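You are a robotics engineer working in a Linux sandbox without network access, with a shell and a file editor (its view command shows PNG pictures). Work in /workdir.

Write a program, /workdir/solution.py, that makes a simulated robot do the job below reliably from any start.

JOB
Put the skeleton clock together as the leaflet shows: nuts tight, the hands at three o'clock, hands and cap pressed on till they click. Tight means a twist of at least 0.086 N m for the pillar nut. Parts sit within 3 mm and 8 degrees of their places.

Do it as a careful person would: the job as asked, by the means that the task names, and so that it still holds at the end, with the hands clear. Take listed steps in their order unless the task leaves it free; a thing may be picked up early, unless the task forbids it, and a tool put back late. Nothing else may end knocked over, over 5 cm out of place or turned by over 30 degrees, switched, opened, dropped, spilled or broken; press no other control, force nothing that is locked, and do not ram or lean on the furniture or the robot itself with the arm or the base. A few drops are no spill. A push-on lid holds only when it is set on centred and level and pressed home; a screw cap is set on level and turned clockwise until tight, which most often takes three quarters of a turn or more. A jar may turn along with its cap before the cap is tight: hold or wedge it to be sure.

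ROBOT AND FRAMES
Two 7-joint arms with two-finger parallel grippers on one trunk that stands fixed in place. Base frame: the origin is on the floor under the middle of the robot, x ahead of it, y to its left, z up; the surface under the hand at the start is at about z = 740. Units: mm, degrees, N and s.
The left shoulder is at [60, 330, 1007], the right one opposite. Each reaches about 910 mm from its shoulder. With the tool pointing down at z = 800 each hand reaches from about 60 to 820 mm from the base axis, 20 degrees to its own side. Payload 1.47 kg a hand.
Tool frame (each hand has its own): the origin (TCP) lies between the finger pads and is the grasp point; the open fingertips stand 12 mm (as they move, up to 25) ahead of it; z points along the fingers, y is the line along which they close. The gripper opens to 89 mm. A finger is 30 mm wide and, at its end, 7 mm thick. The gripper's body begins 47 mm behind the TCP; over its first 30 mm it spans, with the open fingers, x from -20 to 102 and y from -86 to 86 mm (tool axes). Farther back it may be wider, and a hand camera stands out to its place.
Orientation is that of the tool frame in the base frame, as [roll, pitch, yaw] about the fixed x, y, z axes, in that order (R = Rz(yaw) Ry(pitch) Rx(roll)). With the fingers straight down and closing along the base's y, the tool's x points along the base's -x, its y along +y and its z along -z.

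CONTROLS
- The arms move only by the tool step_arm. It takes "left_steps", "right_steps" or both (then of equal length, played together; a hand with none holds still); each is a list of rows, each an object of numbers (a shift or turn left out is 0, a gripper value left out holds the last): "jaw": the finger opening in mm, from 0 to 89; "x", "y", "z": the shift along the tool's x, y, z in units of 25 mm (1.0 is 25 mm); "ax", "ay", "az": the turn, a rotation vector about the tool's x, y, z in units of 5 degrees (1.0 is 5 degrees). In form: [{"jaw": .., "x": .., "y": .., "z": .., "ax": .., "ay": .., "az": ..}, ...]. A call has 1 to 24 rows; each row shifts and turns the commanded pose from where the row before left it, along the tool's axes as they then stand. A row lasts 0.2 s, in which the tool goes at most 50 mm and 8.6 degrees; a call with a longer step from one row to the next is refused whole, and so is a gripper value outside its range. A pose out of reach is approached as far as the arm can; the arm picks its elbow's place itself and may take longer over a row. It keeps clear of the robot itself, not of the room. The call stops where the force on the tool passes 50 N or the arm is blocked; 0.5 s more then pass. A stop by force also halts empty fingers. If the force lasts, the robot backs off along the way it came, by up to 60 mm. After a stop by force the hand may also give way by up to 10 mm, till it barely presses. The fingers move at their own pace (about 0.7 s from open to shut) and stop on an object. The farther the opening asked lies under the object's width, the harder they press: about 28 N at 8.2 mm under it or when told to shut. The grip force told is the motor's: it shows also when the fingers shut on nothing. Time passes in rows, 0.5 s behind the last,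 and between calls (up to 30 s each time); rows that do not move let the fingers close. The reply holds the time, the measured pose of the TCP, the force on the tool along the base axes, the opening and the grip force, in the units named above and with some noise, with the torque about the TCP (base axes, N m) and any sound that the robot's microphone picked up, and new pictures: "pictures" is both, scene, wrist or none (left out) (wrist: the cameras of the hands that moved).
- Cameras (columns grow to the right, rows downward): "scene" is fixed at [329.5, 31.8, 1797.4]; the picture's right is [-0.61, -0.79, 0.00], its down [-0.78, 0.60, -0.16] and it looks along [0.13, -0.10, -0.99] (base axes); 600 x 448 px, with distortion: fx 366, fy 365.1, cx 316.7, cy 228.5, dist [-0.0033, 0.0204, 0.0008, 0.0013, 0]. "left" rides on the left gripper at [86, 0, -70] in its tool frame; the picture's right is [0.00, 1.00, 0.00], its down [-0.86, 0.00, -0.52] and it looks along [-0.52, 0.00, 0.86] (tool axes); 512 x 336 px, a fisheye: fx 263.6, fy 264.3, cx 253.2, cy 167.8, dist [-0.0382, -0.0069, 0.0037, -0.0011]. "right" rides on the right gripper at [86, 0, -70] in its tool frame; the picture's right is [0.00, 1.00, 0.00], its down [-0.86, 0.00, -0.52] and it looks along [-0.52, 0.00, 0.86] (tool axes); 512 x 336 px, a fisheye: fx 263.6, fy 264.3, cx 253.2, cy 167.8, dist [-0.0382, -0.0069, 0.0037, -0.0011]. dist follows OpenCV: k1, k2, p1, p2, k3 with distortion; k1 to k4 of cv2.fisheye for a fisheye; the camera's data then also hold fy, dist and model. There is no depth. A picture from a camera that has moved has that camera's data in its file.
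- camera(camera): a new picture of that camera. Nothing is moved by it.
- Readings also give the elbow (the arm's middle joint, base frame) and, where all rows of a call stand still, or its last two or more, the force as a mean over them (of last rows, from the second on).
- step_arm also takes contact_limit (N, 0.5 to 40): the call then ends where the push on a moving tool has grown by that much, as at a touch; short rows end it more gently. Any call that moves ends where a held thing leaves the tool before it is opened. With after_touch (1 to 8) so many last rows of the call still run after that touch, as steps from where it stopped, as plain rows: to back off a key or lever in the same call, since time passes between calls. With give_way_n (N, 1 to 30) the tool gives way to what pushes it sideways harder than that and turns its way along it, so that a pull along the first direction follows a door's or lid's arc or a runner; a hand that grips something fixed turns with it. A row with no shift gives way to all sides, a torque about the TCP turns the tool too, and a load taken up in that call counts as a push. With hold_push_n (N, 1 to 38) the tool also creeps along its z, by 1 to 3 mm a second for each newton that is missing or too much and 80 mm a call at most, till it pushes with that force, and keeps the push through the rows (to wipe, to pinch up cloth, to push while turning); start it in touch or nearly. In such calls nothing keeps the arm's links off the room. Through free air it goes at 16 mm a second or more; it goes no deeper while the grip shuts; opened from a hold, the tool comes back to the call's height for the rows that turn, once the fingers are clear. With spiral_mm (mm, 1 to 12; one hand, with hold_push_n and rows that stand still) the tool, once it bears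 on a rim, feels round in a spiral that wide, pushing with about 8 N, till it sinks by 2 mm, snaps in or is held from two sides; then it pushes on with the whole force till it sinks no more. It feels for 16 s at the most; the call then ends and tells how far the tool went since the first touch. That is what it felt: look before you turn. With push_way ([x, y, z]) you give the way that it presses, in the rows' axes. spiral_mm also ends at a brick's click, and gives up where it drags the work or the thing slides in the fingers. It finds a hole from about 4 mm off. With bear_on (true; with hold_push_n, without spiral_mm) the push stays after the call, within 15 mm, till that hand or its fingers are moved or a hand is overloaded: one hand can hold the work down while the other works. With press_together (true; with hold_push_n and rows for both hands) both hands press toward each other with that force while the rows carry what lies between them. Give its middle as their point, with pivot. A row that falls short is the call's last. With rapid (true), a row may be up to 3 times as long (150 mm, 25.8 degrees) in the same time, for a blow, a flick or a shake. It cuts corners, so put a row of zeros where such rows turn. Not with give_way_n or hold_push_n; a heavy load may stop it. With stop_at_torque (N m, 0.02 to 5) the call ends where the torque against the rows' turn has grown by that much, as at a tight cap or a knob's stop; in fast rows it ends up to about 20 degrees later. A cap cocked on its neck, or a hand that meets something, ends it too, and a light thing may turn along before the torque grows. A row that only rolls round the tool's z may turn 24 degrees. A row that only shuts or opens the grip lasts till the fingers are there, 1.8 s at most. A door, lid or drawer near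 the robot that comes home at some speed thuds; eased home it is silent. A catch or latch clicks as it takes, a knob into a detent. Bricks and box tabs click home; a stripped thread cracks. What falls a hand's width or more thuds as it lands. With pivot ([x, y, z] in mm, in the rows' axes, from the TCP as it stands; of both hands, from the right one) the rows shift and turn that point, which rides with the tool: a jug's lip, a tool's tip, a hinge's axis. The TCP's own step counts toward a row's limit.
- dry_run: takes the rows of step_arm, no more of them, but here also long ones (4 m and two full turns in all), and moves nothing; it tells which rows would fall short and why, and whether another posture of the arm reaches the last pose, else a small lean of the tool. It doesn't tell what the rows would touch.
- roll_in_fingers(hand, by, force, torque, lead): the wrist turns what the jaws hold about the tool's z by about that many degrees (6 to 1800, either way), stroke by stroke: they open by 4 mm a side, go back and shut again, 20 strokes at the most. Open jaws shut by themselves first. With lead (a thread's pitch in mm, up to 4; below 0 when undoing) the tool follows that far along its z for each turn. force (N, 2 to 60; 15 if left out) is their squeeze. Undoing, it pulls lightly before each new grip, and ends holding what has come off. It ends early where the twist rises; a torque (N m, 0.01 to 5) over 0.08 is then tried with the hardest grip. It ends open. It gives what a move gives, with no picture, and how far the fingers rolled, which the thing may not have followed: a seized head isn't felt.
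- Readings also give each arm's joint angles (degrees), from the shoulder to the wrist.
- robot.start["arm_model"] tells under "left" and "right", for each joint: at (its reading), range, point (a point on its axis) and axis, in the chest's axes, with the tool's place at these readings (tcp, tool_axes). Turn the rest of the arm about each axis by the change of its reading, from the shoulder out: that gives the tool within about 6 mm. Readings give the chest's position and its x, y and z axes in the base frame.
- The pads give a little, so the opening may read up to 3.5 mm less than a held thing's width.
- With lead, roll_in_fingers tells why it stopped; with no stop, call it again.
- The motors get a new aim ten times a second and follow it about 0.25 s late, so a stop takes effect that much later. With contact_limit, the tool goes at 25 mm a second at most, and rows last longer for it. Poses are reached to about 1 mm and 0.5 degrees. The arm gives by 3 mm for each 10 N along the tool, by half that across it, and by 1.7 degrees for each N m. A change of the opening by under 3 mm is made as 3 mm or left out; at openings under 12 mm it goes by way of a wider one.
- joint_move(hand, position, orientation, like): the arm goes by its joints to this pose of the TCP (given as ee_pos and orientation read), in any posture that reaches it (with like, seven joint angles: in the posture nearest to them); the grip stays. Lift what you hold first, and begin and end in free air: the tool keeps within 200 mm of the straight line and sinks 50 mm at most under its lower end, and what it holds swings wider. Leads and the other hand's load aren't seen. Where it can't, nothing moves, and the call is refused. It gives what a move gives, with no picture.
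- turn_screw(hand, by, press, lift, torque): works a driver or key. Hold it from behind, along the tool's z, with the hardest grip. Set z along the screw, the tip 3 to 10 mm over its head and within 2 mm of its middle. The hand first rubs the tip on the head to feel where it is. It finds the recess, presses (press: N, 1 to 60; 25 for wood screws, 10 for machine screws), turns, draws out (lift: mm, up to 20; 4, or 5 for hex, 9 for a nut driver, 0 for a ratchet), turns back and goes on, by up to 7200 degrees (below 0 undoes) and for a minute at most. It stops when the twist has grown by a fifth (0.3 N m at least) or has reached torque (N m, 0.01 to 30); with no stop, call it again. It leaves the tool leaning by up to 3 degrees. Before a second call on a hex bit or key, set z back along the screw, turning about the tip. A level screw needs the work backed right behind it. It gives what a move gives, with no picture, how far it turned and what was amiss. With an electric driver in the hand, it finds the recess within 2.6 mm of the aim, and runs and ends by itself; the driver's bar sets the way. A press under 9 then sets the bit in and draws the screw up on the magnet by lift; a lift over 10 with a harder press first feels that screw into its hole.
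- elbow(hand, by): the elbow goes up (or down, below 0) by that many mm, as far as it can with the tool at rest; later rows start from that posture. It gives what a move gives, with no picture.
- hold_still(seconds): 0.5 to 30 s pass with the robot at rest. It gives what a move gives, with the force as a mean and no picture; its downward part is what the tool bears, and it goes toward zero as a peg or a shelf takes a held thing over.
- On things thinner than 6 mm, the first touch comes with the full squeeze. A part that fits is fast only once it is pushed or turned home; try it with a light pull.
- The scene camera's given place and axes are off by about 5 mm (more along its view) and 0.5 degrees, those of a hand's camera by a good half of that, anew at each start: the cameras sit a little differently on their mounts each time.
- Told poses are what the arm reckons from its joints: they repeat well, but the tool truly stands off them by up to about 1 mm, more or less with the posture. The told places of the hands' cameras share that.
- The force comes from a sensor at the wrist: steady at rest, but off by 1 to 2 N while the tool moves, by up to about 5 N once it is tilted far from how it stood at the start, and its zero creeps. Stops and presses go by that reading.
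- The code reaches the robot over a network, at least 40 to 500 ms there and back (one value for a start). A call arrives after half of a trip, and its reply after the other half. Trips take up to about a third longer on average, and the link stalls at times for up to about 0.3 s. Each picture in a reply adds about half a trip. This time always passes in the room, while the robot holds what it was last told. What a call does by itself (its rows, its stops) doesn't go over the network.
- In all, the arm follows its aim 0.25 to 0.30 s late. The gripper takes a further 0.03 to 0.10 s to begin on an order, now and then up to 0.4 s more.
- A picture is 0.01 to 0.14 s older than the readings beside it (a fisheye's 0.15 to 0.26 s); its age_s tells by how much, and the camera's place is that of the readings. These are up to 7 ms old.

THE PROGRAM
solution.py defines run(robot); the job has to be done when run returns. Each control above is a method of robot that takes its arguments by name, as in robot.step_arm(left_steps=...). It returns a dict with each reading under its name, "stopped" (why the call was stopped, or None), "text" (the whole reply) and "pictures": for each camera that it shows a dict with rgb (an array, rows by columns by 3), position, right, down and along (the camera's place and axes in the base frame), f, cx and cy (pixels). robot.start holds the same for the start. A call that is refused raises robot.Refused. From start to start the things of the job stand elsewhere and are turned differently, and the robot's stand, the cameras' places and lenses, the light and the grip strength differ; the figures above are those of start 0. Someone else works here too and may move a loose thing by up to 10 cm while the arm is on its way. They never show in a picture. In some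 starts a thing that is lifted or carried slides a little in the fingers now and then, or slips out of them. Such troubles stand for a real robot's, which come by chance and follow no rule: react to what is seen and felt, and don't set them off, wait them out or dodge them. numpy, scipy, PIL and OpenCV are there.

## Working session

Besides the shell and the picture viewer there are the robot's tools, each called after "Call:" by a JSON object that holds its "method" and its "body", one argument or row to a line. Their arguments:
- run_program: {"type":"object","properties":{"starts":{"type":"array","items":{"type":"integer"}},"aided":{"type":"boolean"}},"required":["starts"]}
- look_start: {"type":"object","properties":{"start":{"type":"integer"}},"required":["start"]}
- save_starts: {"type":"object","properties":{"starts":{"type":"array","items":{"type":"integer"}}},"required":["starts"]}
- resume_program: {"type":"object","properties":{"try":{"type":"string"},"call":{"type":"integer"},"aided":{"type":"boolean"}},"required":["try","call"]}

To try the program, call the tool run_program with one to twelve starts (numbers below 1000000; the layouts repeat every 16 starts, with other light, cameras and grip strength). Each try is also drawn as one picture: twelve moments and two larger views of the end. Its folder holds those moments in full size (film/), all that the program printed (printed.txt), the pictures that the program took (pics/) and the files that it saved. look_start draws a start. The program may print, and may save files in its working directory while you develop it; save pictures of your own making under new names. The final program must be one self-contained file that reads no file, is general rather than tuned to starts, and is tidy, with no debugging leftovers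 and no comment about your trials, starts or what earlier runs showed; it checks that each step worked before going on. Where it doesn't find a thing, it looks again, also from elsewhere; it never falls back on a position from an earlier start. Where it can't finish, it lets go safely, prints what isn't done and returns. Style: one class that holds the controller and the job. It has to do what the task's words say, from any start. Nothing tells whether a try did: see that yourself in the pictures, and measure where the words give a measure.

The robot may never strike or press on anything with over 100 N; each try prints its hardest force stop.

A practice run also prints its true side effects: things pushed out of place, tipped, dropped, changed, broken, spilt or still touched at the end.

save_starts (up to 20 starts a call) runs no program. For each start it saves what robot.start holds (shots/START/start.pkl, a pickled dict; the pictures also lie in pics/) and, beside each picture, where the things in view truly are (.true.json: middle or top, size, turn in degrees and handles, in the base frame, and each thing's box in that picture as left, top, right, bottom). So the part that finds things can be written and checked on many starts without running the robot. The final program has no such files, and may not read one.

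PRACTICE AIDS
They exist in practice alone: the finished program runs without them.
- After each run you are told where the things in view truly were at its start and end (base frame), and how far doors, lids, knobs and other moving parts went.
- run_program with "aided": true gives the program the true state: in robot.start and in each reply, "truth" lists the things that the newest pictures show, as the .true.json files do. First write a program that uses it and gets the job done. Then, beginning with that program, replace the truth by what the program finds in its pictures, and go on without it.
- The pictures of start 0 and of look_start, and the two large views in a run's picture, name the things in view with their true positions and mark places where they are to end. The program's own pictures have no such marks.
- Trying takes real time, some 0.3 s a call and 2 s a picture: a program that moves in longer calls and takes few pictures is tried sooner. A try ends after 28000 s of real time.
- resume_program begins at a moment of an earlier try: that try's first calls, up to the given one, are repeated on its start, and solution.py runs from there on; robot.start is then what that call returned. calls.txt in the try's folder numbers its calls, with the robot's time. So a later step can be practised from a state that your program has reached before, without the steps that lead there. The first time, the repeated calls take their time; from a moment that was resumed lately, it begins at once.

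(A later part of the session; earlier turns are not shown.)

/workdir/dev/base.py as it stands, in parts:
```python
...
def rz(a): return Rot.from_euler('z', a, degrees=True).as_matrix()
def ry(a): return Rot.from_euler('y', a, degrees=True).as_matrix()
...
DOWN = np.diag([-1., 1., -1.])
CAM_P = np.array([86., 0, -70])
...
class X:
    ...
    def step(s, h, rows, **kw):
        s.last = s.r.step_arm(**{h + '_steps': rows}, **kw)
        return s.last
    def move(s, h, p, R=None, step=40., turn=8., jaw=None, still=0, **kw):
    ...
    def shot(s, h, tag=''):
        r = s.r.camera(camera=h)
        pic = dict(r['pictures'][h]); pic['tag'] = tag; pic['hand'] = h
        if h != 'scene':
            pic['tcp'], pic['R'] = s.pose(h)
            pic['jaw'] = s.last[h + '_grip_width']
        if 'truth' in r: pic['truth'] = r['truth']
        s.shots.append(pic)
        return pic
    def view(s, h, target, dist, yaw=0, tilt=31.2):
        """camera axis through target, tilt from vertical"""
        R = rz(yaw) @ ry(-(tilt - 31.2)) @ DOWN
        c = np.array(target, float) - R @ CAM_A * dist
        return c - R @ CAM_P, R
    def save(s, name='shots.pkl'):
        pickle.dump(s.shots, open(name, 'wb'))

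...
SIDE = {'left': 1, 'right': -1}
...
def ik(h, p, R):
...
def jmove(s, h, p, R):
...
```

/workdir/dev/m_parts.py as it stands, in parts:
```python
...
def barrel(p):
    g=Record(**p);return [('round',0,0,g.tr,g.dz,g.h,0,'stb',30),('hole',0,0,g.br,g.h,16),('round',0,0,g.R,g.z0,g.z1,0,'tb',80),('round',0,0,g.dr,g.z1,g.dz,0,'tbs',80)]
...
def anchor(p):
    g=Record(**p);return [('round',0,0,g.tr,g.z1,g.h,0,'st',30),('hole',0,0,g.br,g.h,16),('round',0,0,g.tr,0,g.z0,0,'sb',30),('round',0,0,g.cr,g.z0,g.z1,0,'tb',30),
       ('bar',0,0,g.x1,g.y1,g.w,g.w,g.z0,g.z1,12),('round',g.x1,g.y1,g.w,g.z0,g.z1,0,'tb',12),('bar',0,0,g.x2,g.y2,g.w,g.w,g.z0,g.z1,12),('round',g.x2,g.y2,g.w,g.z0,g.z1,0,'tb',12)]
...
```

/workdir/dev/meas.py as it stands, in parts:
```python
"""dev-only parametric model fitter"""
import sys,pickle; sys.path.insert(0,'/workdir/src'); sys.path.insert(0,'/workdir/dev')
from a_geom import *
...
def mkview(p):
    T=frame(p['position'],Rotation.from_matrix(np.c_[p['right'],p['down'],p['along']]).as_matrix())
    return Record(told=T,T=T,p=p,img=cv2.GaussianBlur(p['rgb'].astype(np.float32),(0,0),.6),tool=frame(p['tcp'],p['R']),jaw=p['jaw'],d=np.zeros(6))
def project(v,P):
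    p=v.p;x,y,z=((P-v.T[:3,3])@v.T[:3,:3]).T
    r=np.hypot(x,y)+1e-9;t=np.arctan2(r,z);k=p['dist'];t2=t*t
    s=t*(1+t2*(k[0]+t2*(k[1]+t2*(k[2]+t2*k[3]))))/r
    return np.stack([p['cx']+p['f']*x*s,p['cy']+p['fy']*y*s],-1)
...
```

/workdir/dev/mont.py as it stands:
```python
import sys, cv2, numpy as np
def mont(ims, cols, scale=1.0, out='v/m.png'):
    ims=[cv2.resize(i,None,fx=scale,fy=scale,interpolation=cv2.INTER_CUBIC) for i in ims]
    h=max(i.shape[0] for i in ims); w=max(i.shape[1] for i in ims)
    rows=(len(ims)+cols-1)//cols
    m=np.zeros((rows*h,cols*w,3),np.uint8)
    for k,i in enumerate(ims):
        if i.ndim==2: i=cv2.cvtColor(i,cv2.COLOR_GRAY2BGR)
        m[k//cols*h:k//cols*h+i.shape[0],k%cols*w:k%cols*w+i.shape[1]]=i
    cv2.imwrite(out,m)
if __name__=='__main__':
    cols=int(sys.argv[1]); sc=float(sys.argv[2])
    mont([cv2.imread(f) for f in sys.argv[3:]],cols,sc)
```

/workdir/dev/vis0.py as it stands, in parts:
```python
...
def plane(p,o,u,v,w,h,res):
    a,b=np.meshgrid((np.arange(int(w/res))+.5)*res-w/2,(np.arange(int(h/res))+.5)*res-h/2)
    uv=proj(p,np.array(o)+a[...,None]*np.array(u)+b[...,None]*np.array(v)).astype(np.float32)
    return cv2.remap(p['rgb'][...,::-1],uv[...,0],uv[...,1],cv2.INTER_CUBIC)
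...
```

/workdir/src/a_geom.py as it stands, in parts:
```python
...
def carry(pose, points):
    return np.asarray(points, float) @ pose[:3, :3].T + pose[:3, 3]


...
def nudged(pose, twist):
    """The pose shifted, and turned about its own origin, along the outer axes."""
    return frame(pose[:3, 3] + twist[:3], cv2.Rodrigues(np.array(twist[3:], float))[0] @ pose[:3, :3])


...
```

View /workdir/v/m.png

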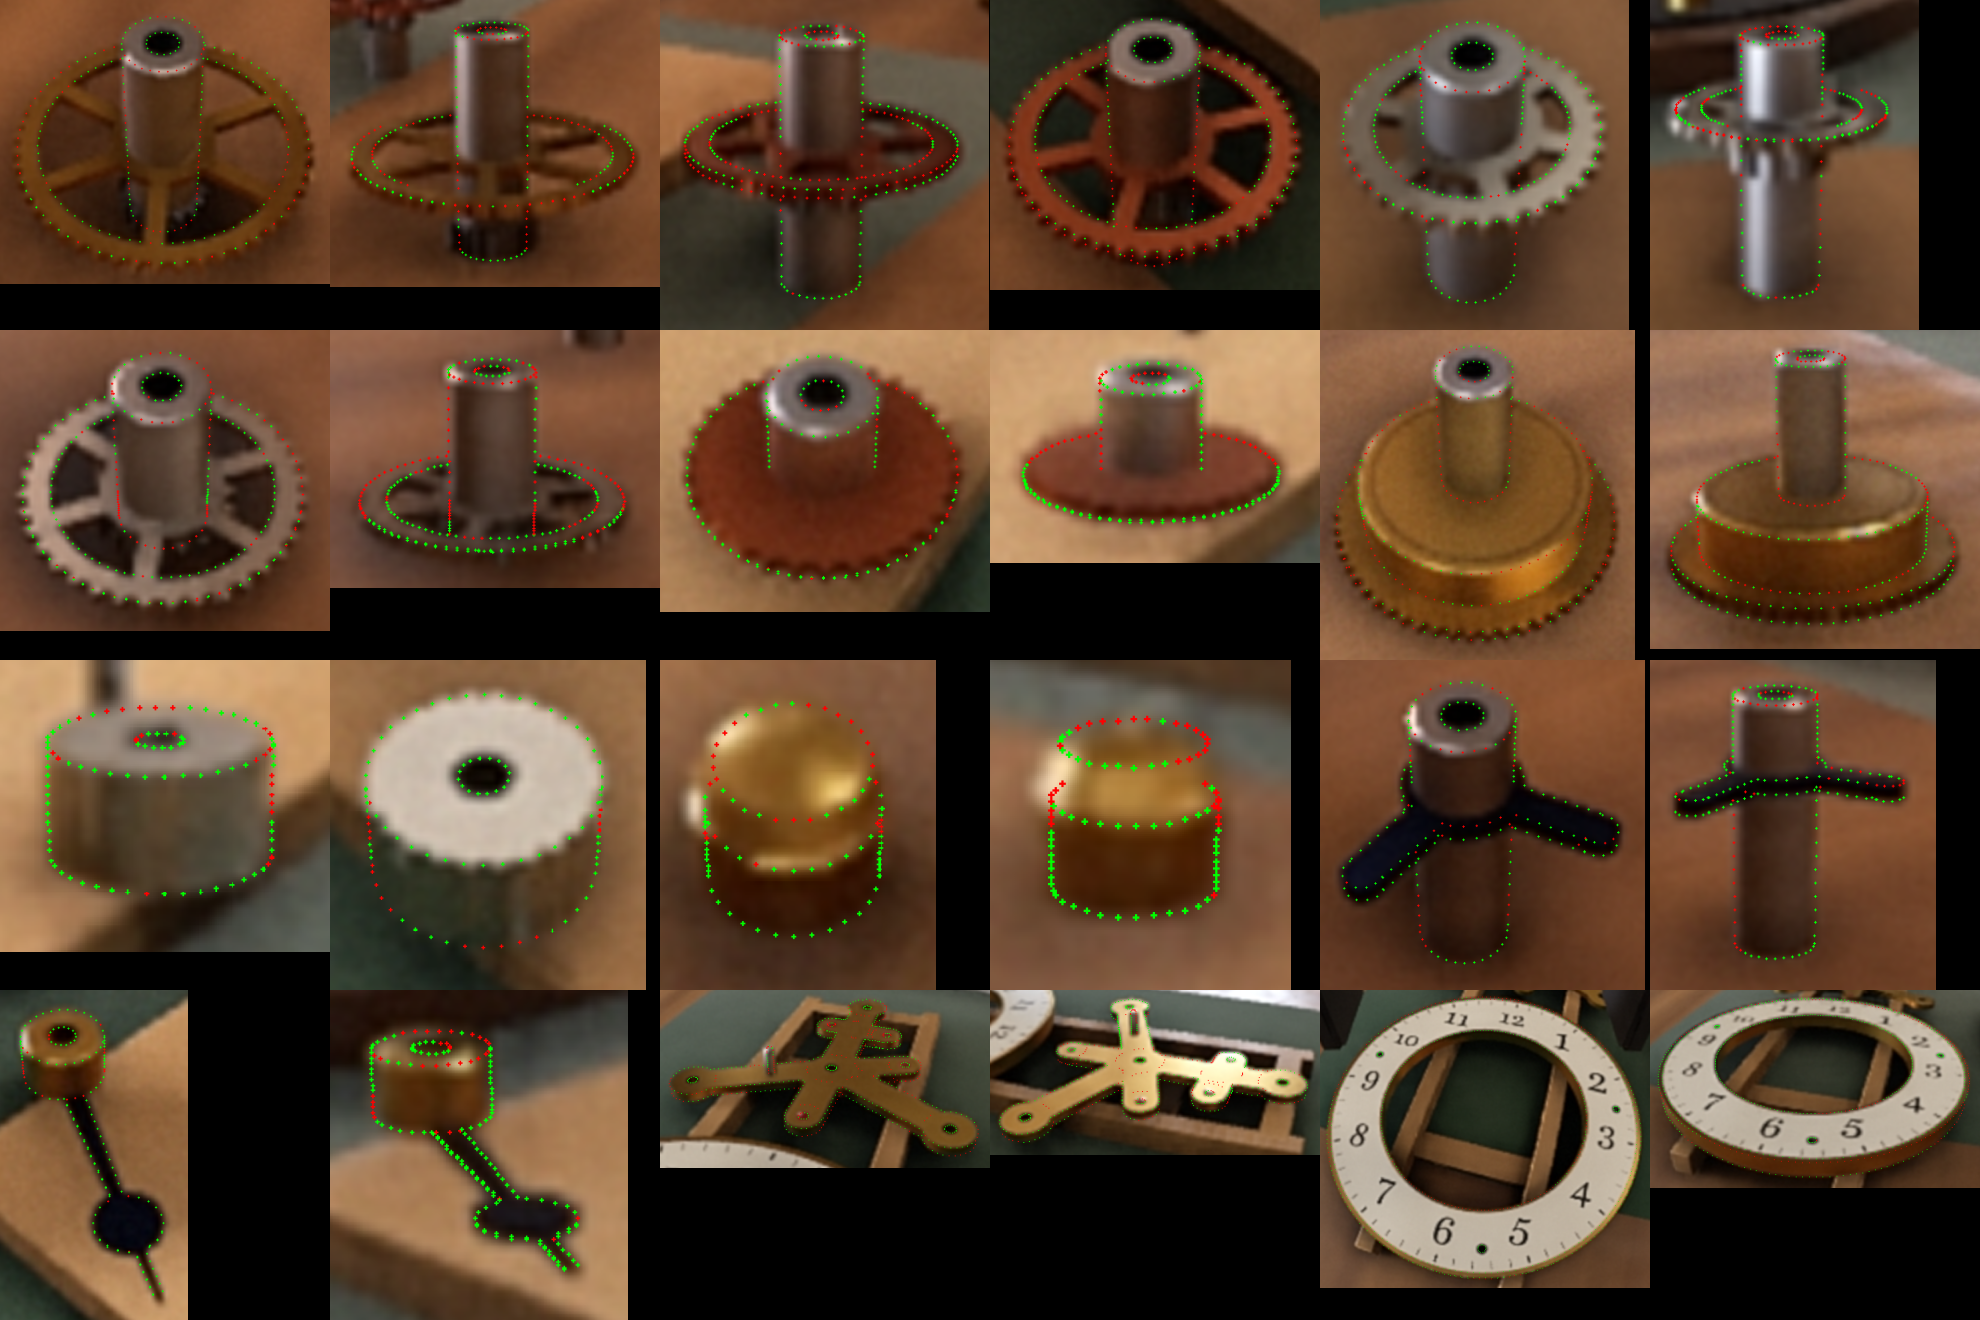

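```bash
cd /workdir
cat > /tmp/f.py <<'EOF'
import sys; sys.path.insert(0,'dev')
from meas import *
S3=pickle.load(open('runs/005_start3/shots.pkl','rb'));_,M=pickle.load(open('dev/clock.pkl','rb'))
ims=[]
for p in [p for p in S3 if p['tag']=='jaw']:
    if round(p['jaw']) not in (89,40,12): continue
    v=mkview(p);v.T=v.told@nudged(np.eye(4),M[2].d);sc=3.4
    im=cv2.resize((255*(p['rgb'][...,::-1]/255.)**.55).astype(np.uint8),None,fx=sc,fy=sc,interpolation=cv2.INTER_CUBIC)
    w=p['jaw']/2;tip=math.sqrt(55**2-(w-9)**2)-29.9
    def line(pts,c):
        pts=np.array(pts,float);q=np.vstack([np.linspace(a,b,12) for a,b in zip(pts[:-1],pts[1:])])
        for a in (project(v,carry(v.tool,q))+.5)*sc-.5: cv2.circle(im,tuple(a.round().astype(int)),1,c,-1)
    for s in(1,):
        line([[15,s*w,tip-38],[15,s*w,tip],[-15,s*w,tip],[-15,s*w,tip-38]],(0,255,0))
        line([[15,s*w,tip],[15,s*(w+7),tip],[15,s*(w+9),tip-20],[15,s*(w+14),tip-38],[15,s*(w+32),tip-58]],(0,0,255))
        line([[16,s*(w+11),tip-46],[16,s*(w+26),tip-61]],(255,0,0))
    ims.append(im[560:,300:1450][::-1,::-1])
mont(ims,1,.8)
EOF
python3 /tmp/f.py
python3 - <<'EOF'
import sys; sys.path.insert(0,'/workdir/dev')
from vis0 import *
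ims=[]
for i,h in((4,'right'),(2,'left'),(14,'right')):
    s=pickle.load(open(f'/workdir/shots/{i}/start.pkl','rb'));p=s['pictures']['scene'];c=np.array(s[h+'_ee_pos']);d=c-p['position']
    ax=np.array([1.,0,0])
    im=plane(p,c+[0,0,130],[-1,0,0],[0,0,-1],360,360,.6)
    for k in range(-180,181,20):
        a=int((k+180)/.6);ov=im.copy();cv2.line(ov,(a,0),(a,600),(0,255,255),1);cv2.line(ov,(0,a),(600,a),(0,255,255),1);im=cv2.addWeighted(im,.75,ov,.25,0)
        if k%40==0: cv2.putText(im,str(k),(a-8,12),0,.4,(0,0,255));cv2.putText(im,str(k-130),(0,a+4),0,.4,(0,0,255))
    print(d);ims.append(im)
mont(ims,3,1,'/workdir/v/m2.png')
EOF
```

```text
[ 215.6  490.  -343.4]
[  -2.2 -610.5 -422.1]
[  70.3  444.3 -602.5]
```

View /workdir/v/m.png

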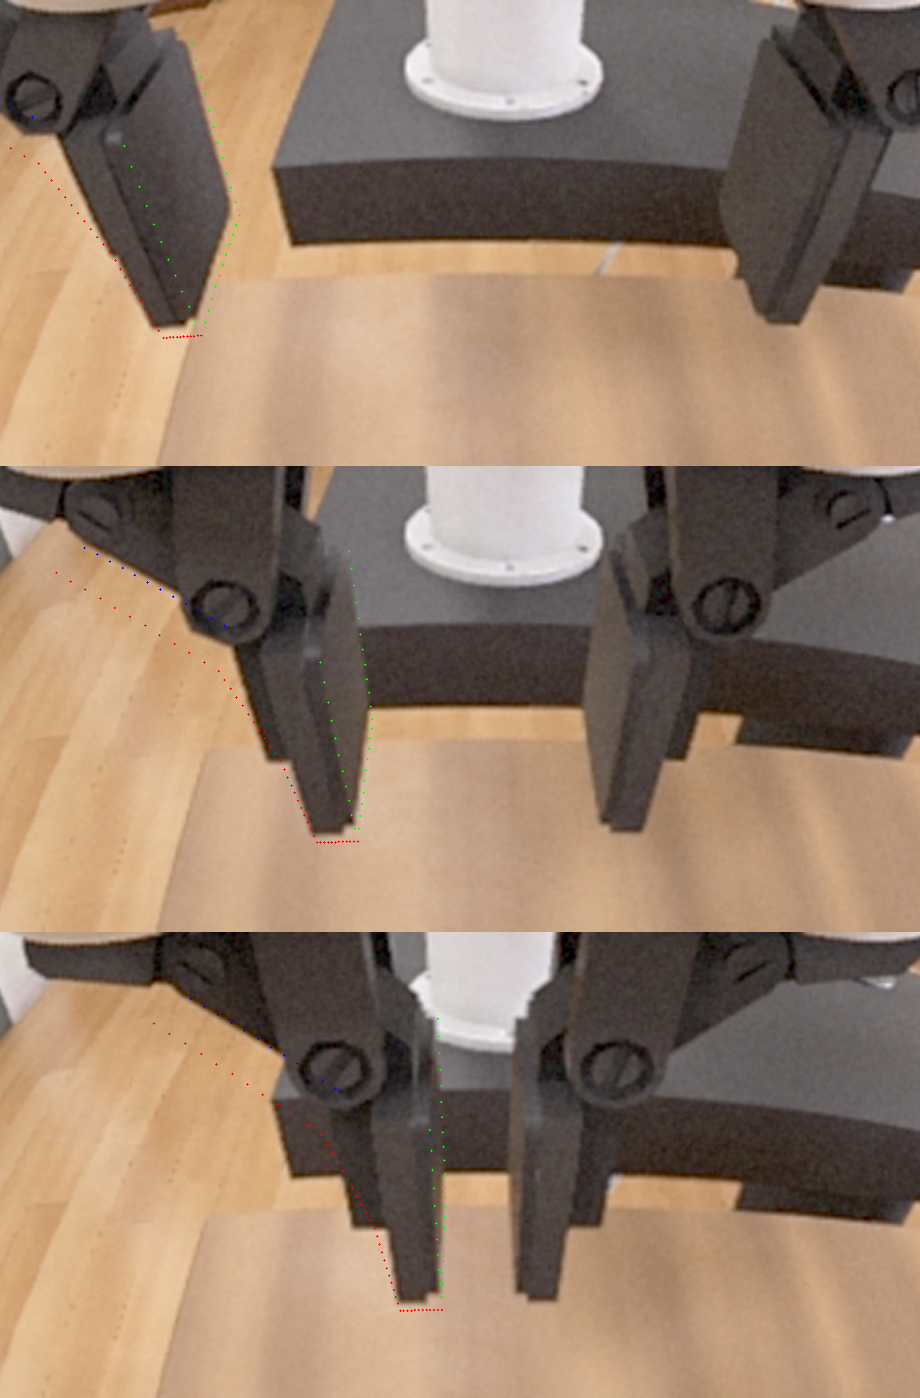

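View /workdir/v/m2.png

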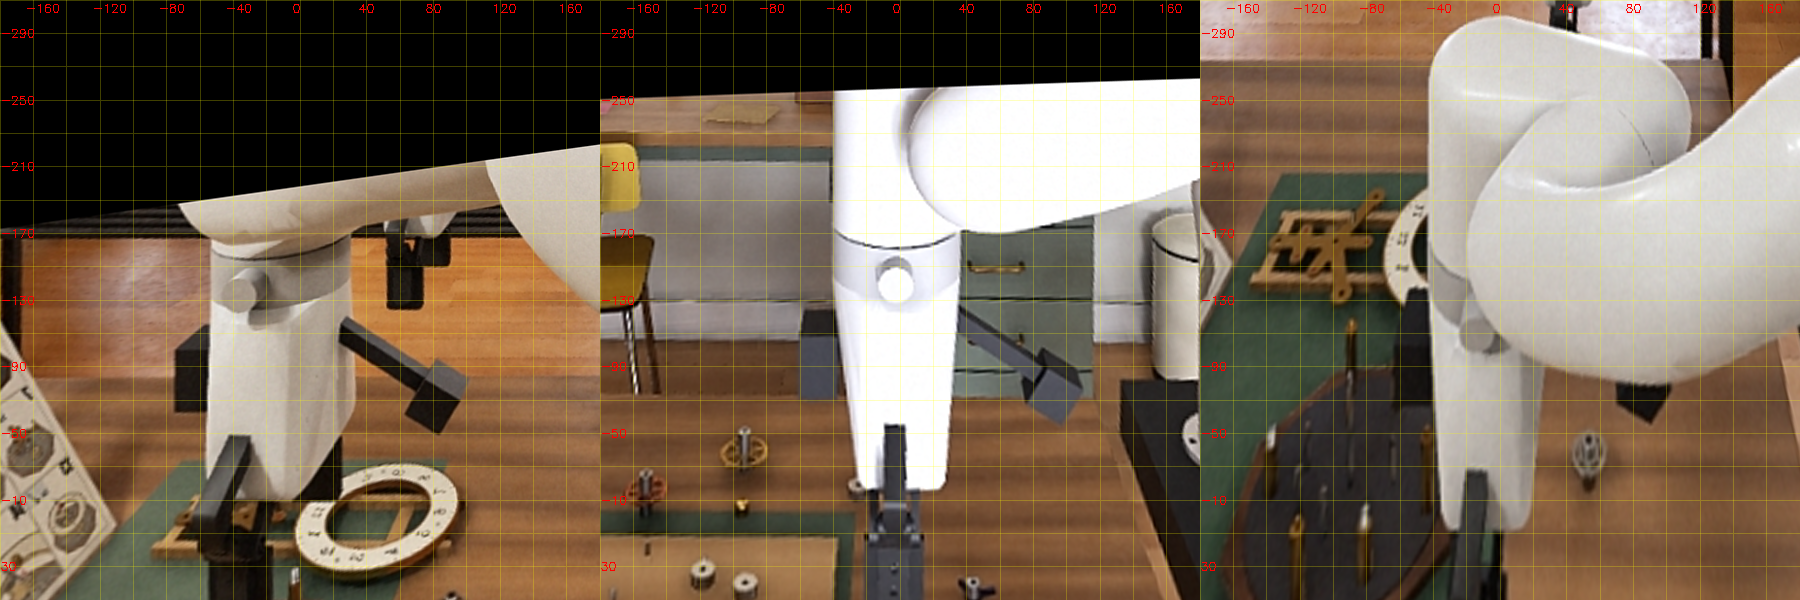

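```bash
cd /workdir
cat > dev/e4.py <<'EOF'
import builtins
LOG=open('log.txt','w')
def print(*a): builtins.print(*a,file=LOG,flush=True)
def run(robot):
    x = X(robot)
    PARK = {'left': ([300, 420, 1000], rz(200) @ DOWN), 'right': ([300, -420, 1000], rz(160) @ DOWN)}
    for h in SIDE: x.jmove(h, *PARK[h])
    T=robot.start['truth']
    c=np.array([t for t in T if t['name']=='clock back'][0]['centre'],float)
    for h,ys in (('right',(-380,-210,-40)),('left',(460,290,120))):
        for k,y in enumerate(ys):
            for cx,tl in ((490,0),(540,20),(640,31),(760,31))[::1-2*(k%2)]:
                R=ry(-tl)@rz(180)@DOWN
                x.move(h,np.array([cx,y,1000.])-R@CAM_P,R,still=2); x.shot(h,'survey')
        az = math.degrees(math.atan2(c[1] - 330 * SIDE[h], c[0] - 60))
        for dy,tilt in ((180,0),(100,30),(50,45),(180,0),(260,30),(310,45),(260,30))[:]:
            p,R=x.view(h,c,235,az+dy,tilt)
            if ik(h,p,R)[1]>1: continue
            x.move(h,p,R,still=2); x.shot(h,'clock')
        x.jmove(h, *PARK[h])
    if c[1]==1:
        h='right'
        for tgt in ([450,-300,900],[520,-250,870],[600,-300,900]):
            R=rz(170)@DOWN
            for i in range(5): x.move(h,tgt,R)
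            for i in range(2): x.step(h,[{}]); print('zero',x.last[h+'_ee_pos'],x.last[h+'_orientation'])
            for i in range(4): x.step(h,[{'x':.2/25}]); print('x.2',x.last[h+'_ee_pos'],x.last[h+'_orientation'])
            for i in range(4): x.step(h,[{'z':3/25}]); print('z3',x.last[h+'_ee_pos'],x.last[h+'_orientation'])
            for i in range(3): x.step(h,[{'z':3/25}]*3,contact_limit=3); print('z9',x.last[h+'_ee_pos'],x.last[h+'_orientation'])
    x.save()
EOF
cat dev/base.py dev/e4.py > solution.py
```

```text
(no output)
```

Call:
{"method": "run_program", "body": {
  "starts": [0],
  "aided": true
}}

```text
start 0: the program ran to its end; ended at 171 s after 134 calls; force stops 2, the hardest at 50 N; side effects: none; picture: runs/006_start0/film.png
truly, at the start (base frame, mm): clock back middle [582.0, 1.0, 797.0], turned -89.0 degrees; spring barrel middle [504.0, -353.0, 760.0], turned 40.0 degrees; great wheel middle [731.0, 69.0, 759.0], turned -179.0 degrees; copper wheel middle [704.0, -343.0, 759.0], turned 164.0 degrees; escape wheel middle [366.0, -130.0, 759.0], turned 153.0 degrees; blued anchor middle [850.0, -263.0, 759.0], turned -68.0 degrees; front plate middle [595.0, 205.0, 760.0], turned -104.0 degrees; small wheel middle [385.0, 11.0, 747.0], turned -152.0 degrees; hour wheel middle [719.0, -56.0, 756.0], turned -81.0 degrees; enamel dial middle [439.0, 245.0, 756.0], turned -104.0 degrees; pillar nut middle [612.0, -166.0, 753.0], turned -169.0 degrees; pillar nut middle [647.0, -207.0, 753.0], turned -146.0 degrees; pillar nut middle [575.0, -328.0, 746.0], turned -90.0 degrees; hour hand middle [514.0, -173.0, 752.0], turned -90.0 degrees; minute hand middle [704.0, -14.0, 744.0], turned -3.0 degrees; centre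 cap middle [522.0, -240.0, 755.0], turned 174.0 degrees
truly, at the end (base frame, mm): clock back middle [582.0, 1.0, 797.0], turned -89.0 degrees; spring barrel middle [504.0, -353.0, 760.0], turned 40.0 degrees; great wheel middle [731.0, 69.0, 759.0], turned -179.0 degrees; copper wheel middle [704.0, -343.0, 759.0], turned 164.0 degrees; escape wheel middle [366.0, -130.0, 759.0], turned 153.0 degrees; blued anchor middle [850.0, -263.0, 759.0], turned -68.0 degrees; front plate middle [595.0, 205.0, 760.0], turned -104.0 degrees; small wheel middle [385.0, 11.0, 747.0], turned -152.0 degrees; hour wheel middle [719.0, -56.0, 756.0], turned -81.0 degrees; enamel dial middle [439.0, 245.0, 756.0], turned -104.0 degrees; pillar nut middle [612.0, -166.0, 753.0], turned -169.0 degrees; pillar nut middle [647.0, -207.0, 753.0], turned -146.0 degrees; pillar nut middle [575.0, -328.0, 746.0], turned -90.0 degrees; hour hand middle [514.0, -173.0, 752.0], turned -90.0 degrees; minute hand middle [704.0, -14.0, 744.0], turned -3.0 degrees; centre cap middle [522.0, -240.0, 755.0], turned 174.0 degrees
```

```bash
cd /workdir; grep -A1 STOP runs/006_start0/log.txt | cut -c1-260; grep -n "move" runs/006_start0/log.txt | sed -n '3,22p' | cut -c1-150 | sed 's/ t .* J/ J/'; tail -57 runs/006_start0/log.txt | head -38| cut -c1-75
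```

```text
STOP stopped in row 2 (left hand): the force on the tool passed its limit at 50 N (the readings are from after the stop); the commanded pose is now the measured one
left move [602.3 460.  895.7] err [-100.24   -0.9     7.39] [0.  8.9 0. ] t 66.3 J [-9.4, -7.9, -8.0, 144.8, 14.2, 22.6, -29.6] F [0.0, -0.5, -0.2]
STOP stopped in row 3 (left hand): the force on the tool passed its limit at 50 N (the readings are from after the stop); the commanded pose is now the measured one
left move [722.3 460.  895.7] err [-172.54   -2.      5.79] [ 0.18  7.3  -0.01] t 68.0 J [-7.7, 0.0, -7.4, 137.2, 16.8, 20.6, -29.8] F [0.0, -0.1, -0.3]
3:right move [ 404. -380.  930.] err [ 0.7  0.3 -0.1] [ 0.1 -0.  -0.1] J [-11.5, -21.2, 3.1, 144.3, 1.5, 56.8, -9.3] F [0.1, -0.1, 0.1]
4:right move [ 483.1 -380.   904.8] err [-1.23 -0.9   0.49] [-0.09 -0.   -0.03] J [-9.0, -14.8, 1.8, 150.7, 6.8, 24.5, -12.8] F [0.1, 0.0, -0.1
5:right move [ 602.3 -380.   895.7] err [0.76 0.7  0.29] [ 0.09 -0.2  -0.05] J [-6.8, 6.1, 2.9, 136.0, 15.6, 7.0, -18.9] F [0.1, -0.3, 0.2]
6:right move [ 722.3 -380.   895.7] err [-0.04 -0.2  -0.81] [ 0.09  0.1  -0.05] J [-3.5, 25.2, -0.7, 108.6, 9.3, 15.5, -12.3] F [-0.3, -0.1, 0.
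7:right move [ 722.3 -210.   895.7] err [-0.24 -0.5  -0.01] [ 0.17 -0.   -0.1 ] J [22.4, 27.2, -12.6, 106.1, -2.3, 16.9, 14.9] F [-0.2, -0.2, 0
8:right move [ 602.3 -210.   895.7] err [-0.34 -0.3  -0.31] [-0.09  0.1   0.05] J [36.8, 8.6, -25.0, 133.0, -18.7, 9.5, 30.6] F [0.0, -0.3, 0.1
9:right move [ 483.1 -210.   904.8] err [ 0.47 -0.4  -0.01] [ 0.  -0.1  0.2] J [39.3, -12.2, -22.9, 146.6, -22.9, 27.0, 34.8] F [-0.2, -0.4, 0.
10:right move [ 404. -210.  930.] err [0.  0.7 0.7] [-0.3  0.1  0.3] J [43.3, -19.1, -22.5, 141.0, -8.9, 57.3, 26.5] F [0.2, -0.3, -0.1]
11:right move [404. -40. 930.] err [ 0.6  0.7 -0.2] [-0.  -0.1 -0.2] J [51.1, -1.3, -10.9, 124.7, -0.4, 56.5, 40.6] F [0.1, -0.4, -0.2]
12:right move [483.1 -40.  904.8] err [ 0.17 -1.1  -0.51] [-0.09  0.   -0.33] J [49.3, 3.5, -11.9, 129.2, -21.3, 33.2, 54.3] F [-0.1, -0.3, 0.3
13:right move [602.3 -40.  895.7] err [-0.34  0.3  -0.51] [0.09 0.2  0.15] J [49.2, 19.4, -20.2, 116.0, -25.7, 20.9, 53.7] F [-0.2, -0.2, 0.0]
14:right move [722.3 -40.  895.7] err [ 0.36 -0.    0.39] [-0.   0.2  0.1] J [35.3, 37.3, -12.0, 88.3, -13.6, 28.1, 37.9] F [-0.5, 0.1, 0.1]
15:right move [550.7 -18.9 927.6] err [-0.05  0.08 -0.18] [ 0.09 -0.3  -0.23] J [24.9, 8.2, 7.3, 127.7, -4.1, 12.7, 3.3] F [-0.1, -0.2, 0.3]
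16:right move [604.3 -23.5 928.6] err [-0.34  0.08 -0.15] [ 0.   -0.    0.22] J [33.3, 32.1, -4.8, 79.4, 1.5, 68.3, 76.1] F [-0.2, -0.3, -0.2]
17:right move [573.2 -64.5 915.6] err [ 0.96  0.1  -0.08] [ 0.01  0.1  -0.05] J [31.8, 18.7, -9.2, 104.0, 18.9, 51.9, 109.9] F [0.4, 0.0, -0.2]
18:right move [550.7 -18.9 927.6] err [-0.65  0.48 -0.08] [-0.27 -0.05 -0.03] J [25.9, 8.1, 6.4, 127.4, -3.7, 13.4, 2.8] F [-0.3, -0.1, -0.1]
19:right move [569.4  31.6 928.6] err [ 0.42 -0.55 -0.05] [ 0.26 -0.11  0.02] J [20.8, 33.3, 19.4, 79.4, -9.9, 68.7, -71.6] F [0.1, 0.0, 0.3]
20:right move [519.   21.  915.6] err [-0.61  0.89  0.22] [-0.12 -0.07  0.2 ] J [21.2, 19.7, 22.6, 104.0, -24.6, 53.2, -106.3] F [0.0, -0.1, 0.
21:right move [569.4  31.6 928.6] err [ 0.12 -1.15  0.25] [0.05 0.13 0.12] J [22.2, 33.2, 17.5, 79.1, -8.7, 69.0, -72.5] F [0.4, -0.2, 0.0]
22:right jmove [ 300 -420 1000] err [-0.2 -0.5  0. ] [-0.13 -0.06 -0.3 ] J [-19.9, -45.2, -0.5, 148.6, -0.4, 76.5, 0.1] want [-21. -45.   0. 14
left move [573.1  66.5 915.6] err [-0.06  0.62  0.22] [ 0.06  0.3  -0.05] t
left move [604.3  25.5 928.6] err [ 0.63 -0.45 -0.25] [-0.13 -0.15 -0.08] t
left jmove [ 300  420 1000] err [-0.6  0.4  0.2] [-0.13  0.06 -0.1 ] t 113.
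right move [ 450. -300.  900.] err [0.4 1.1 0.2] [-0.06  0.21  0.1 ] t 115.
right move [ 450. -300.  900.] err [ 0.2 -1.2  0.1] [ 0.1  -0.02 -0.1 ] t 1
right move [ 450. -300.  900.] err [-0.6 -0.2 -0.2] [ 0.1  -0.02 -0.1 ] t 1
right move [ 450. -300.  900.] err [-0.1  0.1 -0.2] [ 0.1  -0.02 -0.1 ] t 1
right move [ 450. -300.  900.] err [-0.1  0.1 -0.2] [ 0.1  -0.02 -0.1 ] t 1
zero [449.9, -299.9, 899.8] [-179.9, 0.0, -10.1]
zero [449.9, -299.9, 899.8] [-179.9, 0.0, -10.1]
x.2 [450.5, -300.6, 899.9] [-179.9, 0.0, -10.1]
x.2 [450.4, -300.5, 899.8] [-179.9, 0.0, -10.1]
x.2 [450.4, -300.5, 899.8] [-179.9, 0.0, -10.1]
x.2 [450.4, -300.5, 899.8] [-179.9, 0.0, -10.1]
z3 [450.5, -299.9, 897.4] [179.8, -0.4, -10.1]
z3 [450.9, -300.0, 893.6] [179.8, -0.4, -10.0]
z3 [451.4, -299.8, 890.7] [179.8, -0.4, -10.0]
z3 [451.1, -300.0, 888.7] [179.8, -0.4, -10.0]
z9 [451.3, -300.0, 878.9] [179.8, -0.4, -10.0]
z9 [451.5, -300.4, 869.6] [179.8, -0.4, -10.0]
z9 [451.8, -300.3, 860.6] [179.8, -0.4, -10.0]
right move [ 520. -250.  870.] err [-0.2  0.6  0. ] [ 0.02  0.1  -0.1 ] t 1
right move [ 520. -250.  870.] err [-0.7 -0.2  0.1] [ 0.1  -0.02 -0.  ] t 1
right move [ 520. -250.  870.] err [ 0.5 -0.2 -0.1] [ 0.1  -0.02 -0.  ] t 1
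right move [ 520. -250.  870.] err [ 0.5 -0.2  0.1] [ 0.1  -0.02 -0.  ] t 1
right move [ 520. -250.  870.] err [-0.5  0.2  0.2] [-0.26  0.25  0.5 ] t 1
zero [519.5, -249.8, 870.2] [179.7, 0.2, -9.5]
zero [519.5, -249.8, 870.2] [179.7, 0.2, -9.5]
x.2 [519.4, -249.8, 870.2] [179.7, 0.2, -9.5]
x.2 [519.4, -249.8, 870.2] [179.7, 0.2, -9.5]
x.2 [520.1, -250.5, 870.2] [179.7, 0.2, -9.5]
x.2 [520.1, -250.4, 870.2] [179.7, 0.2, -9.5]
z3 [520.3, -250.3, 866.9] [179.6, 0.2, -9.5]
z3 [520.3, -250.4, 864.6] [179.7, 0.2, -9.5]
z3 [520.4, -250.2, 861.6] [179.7, 0.2, -9.5]
z3 [520.3, -250.2, 858.5] [179.7, 0.3, -9.5]
z9 [520.3, -250.2, 849.5] [179.7, 0.2, -9.5]
z9 [519.8, -250.3, 840.2] [179.7, 0.3, -9.5]
```

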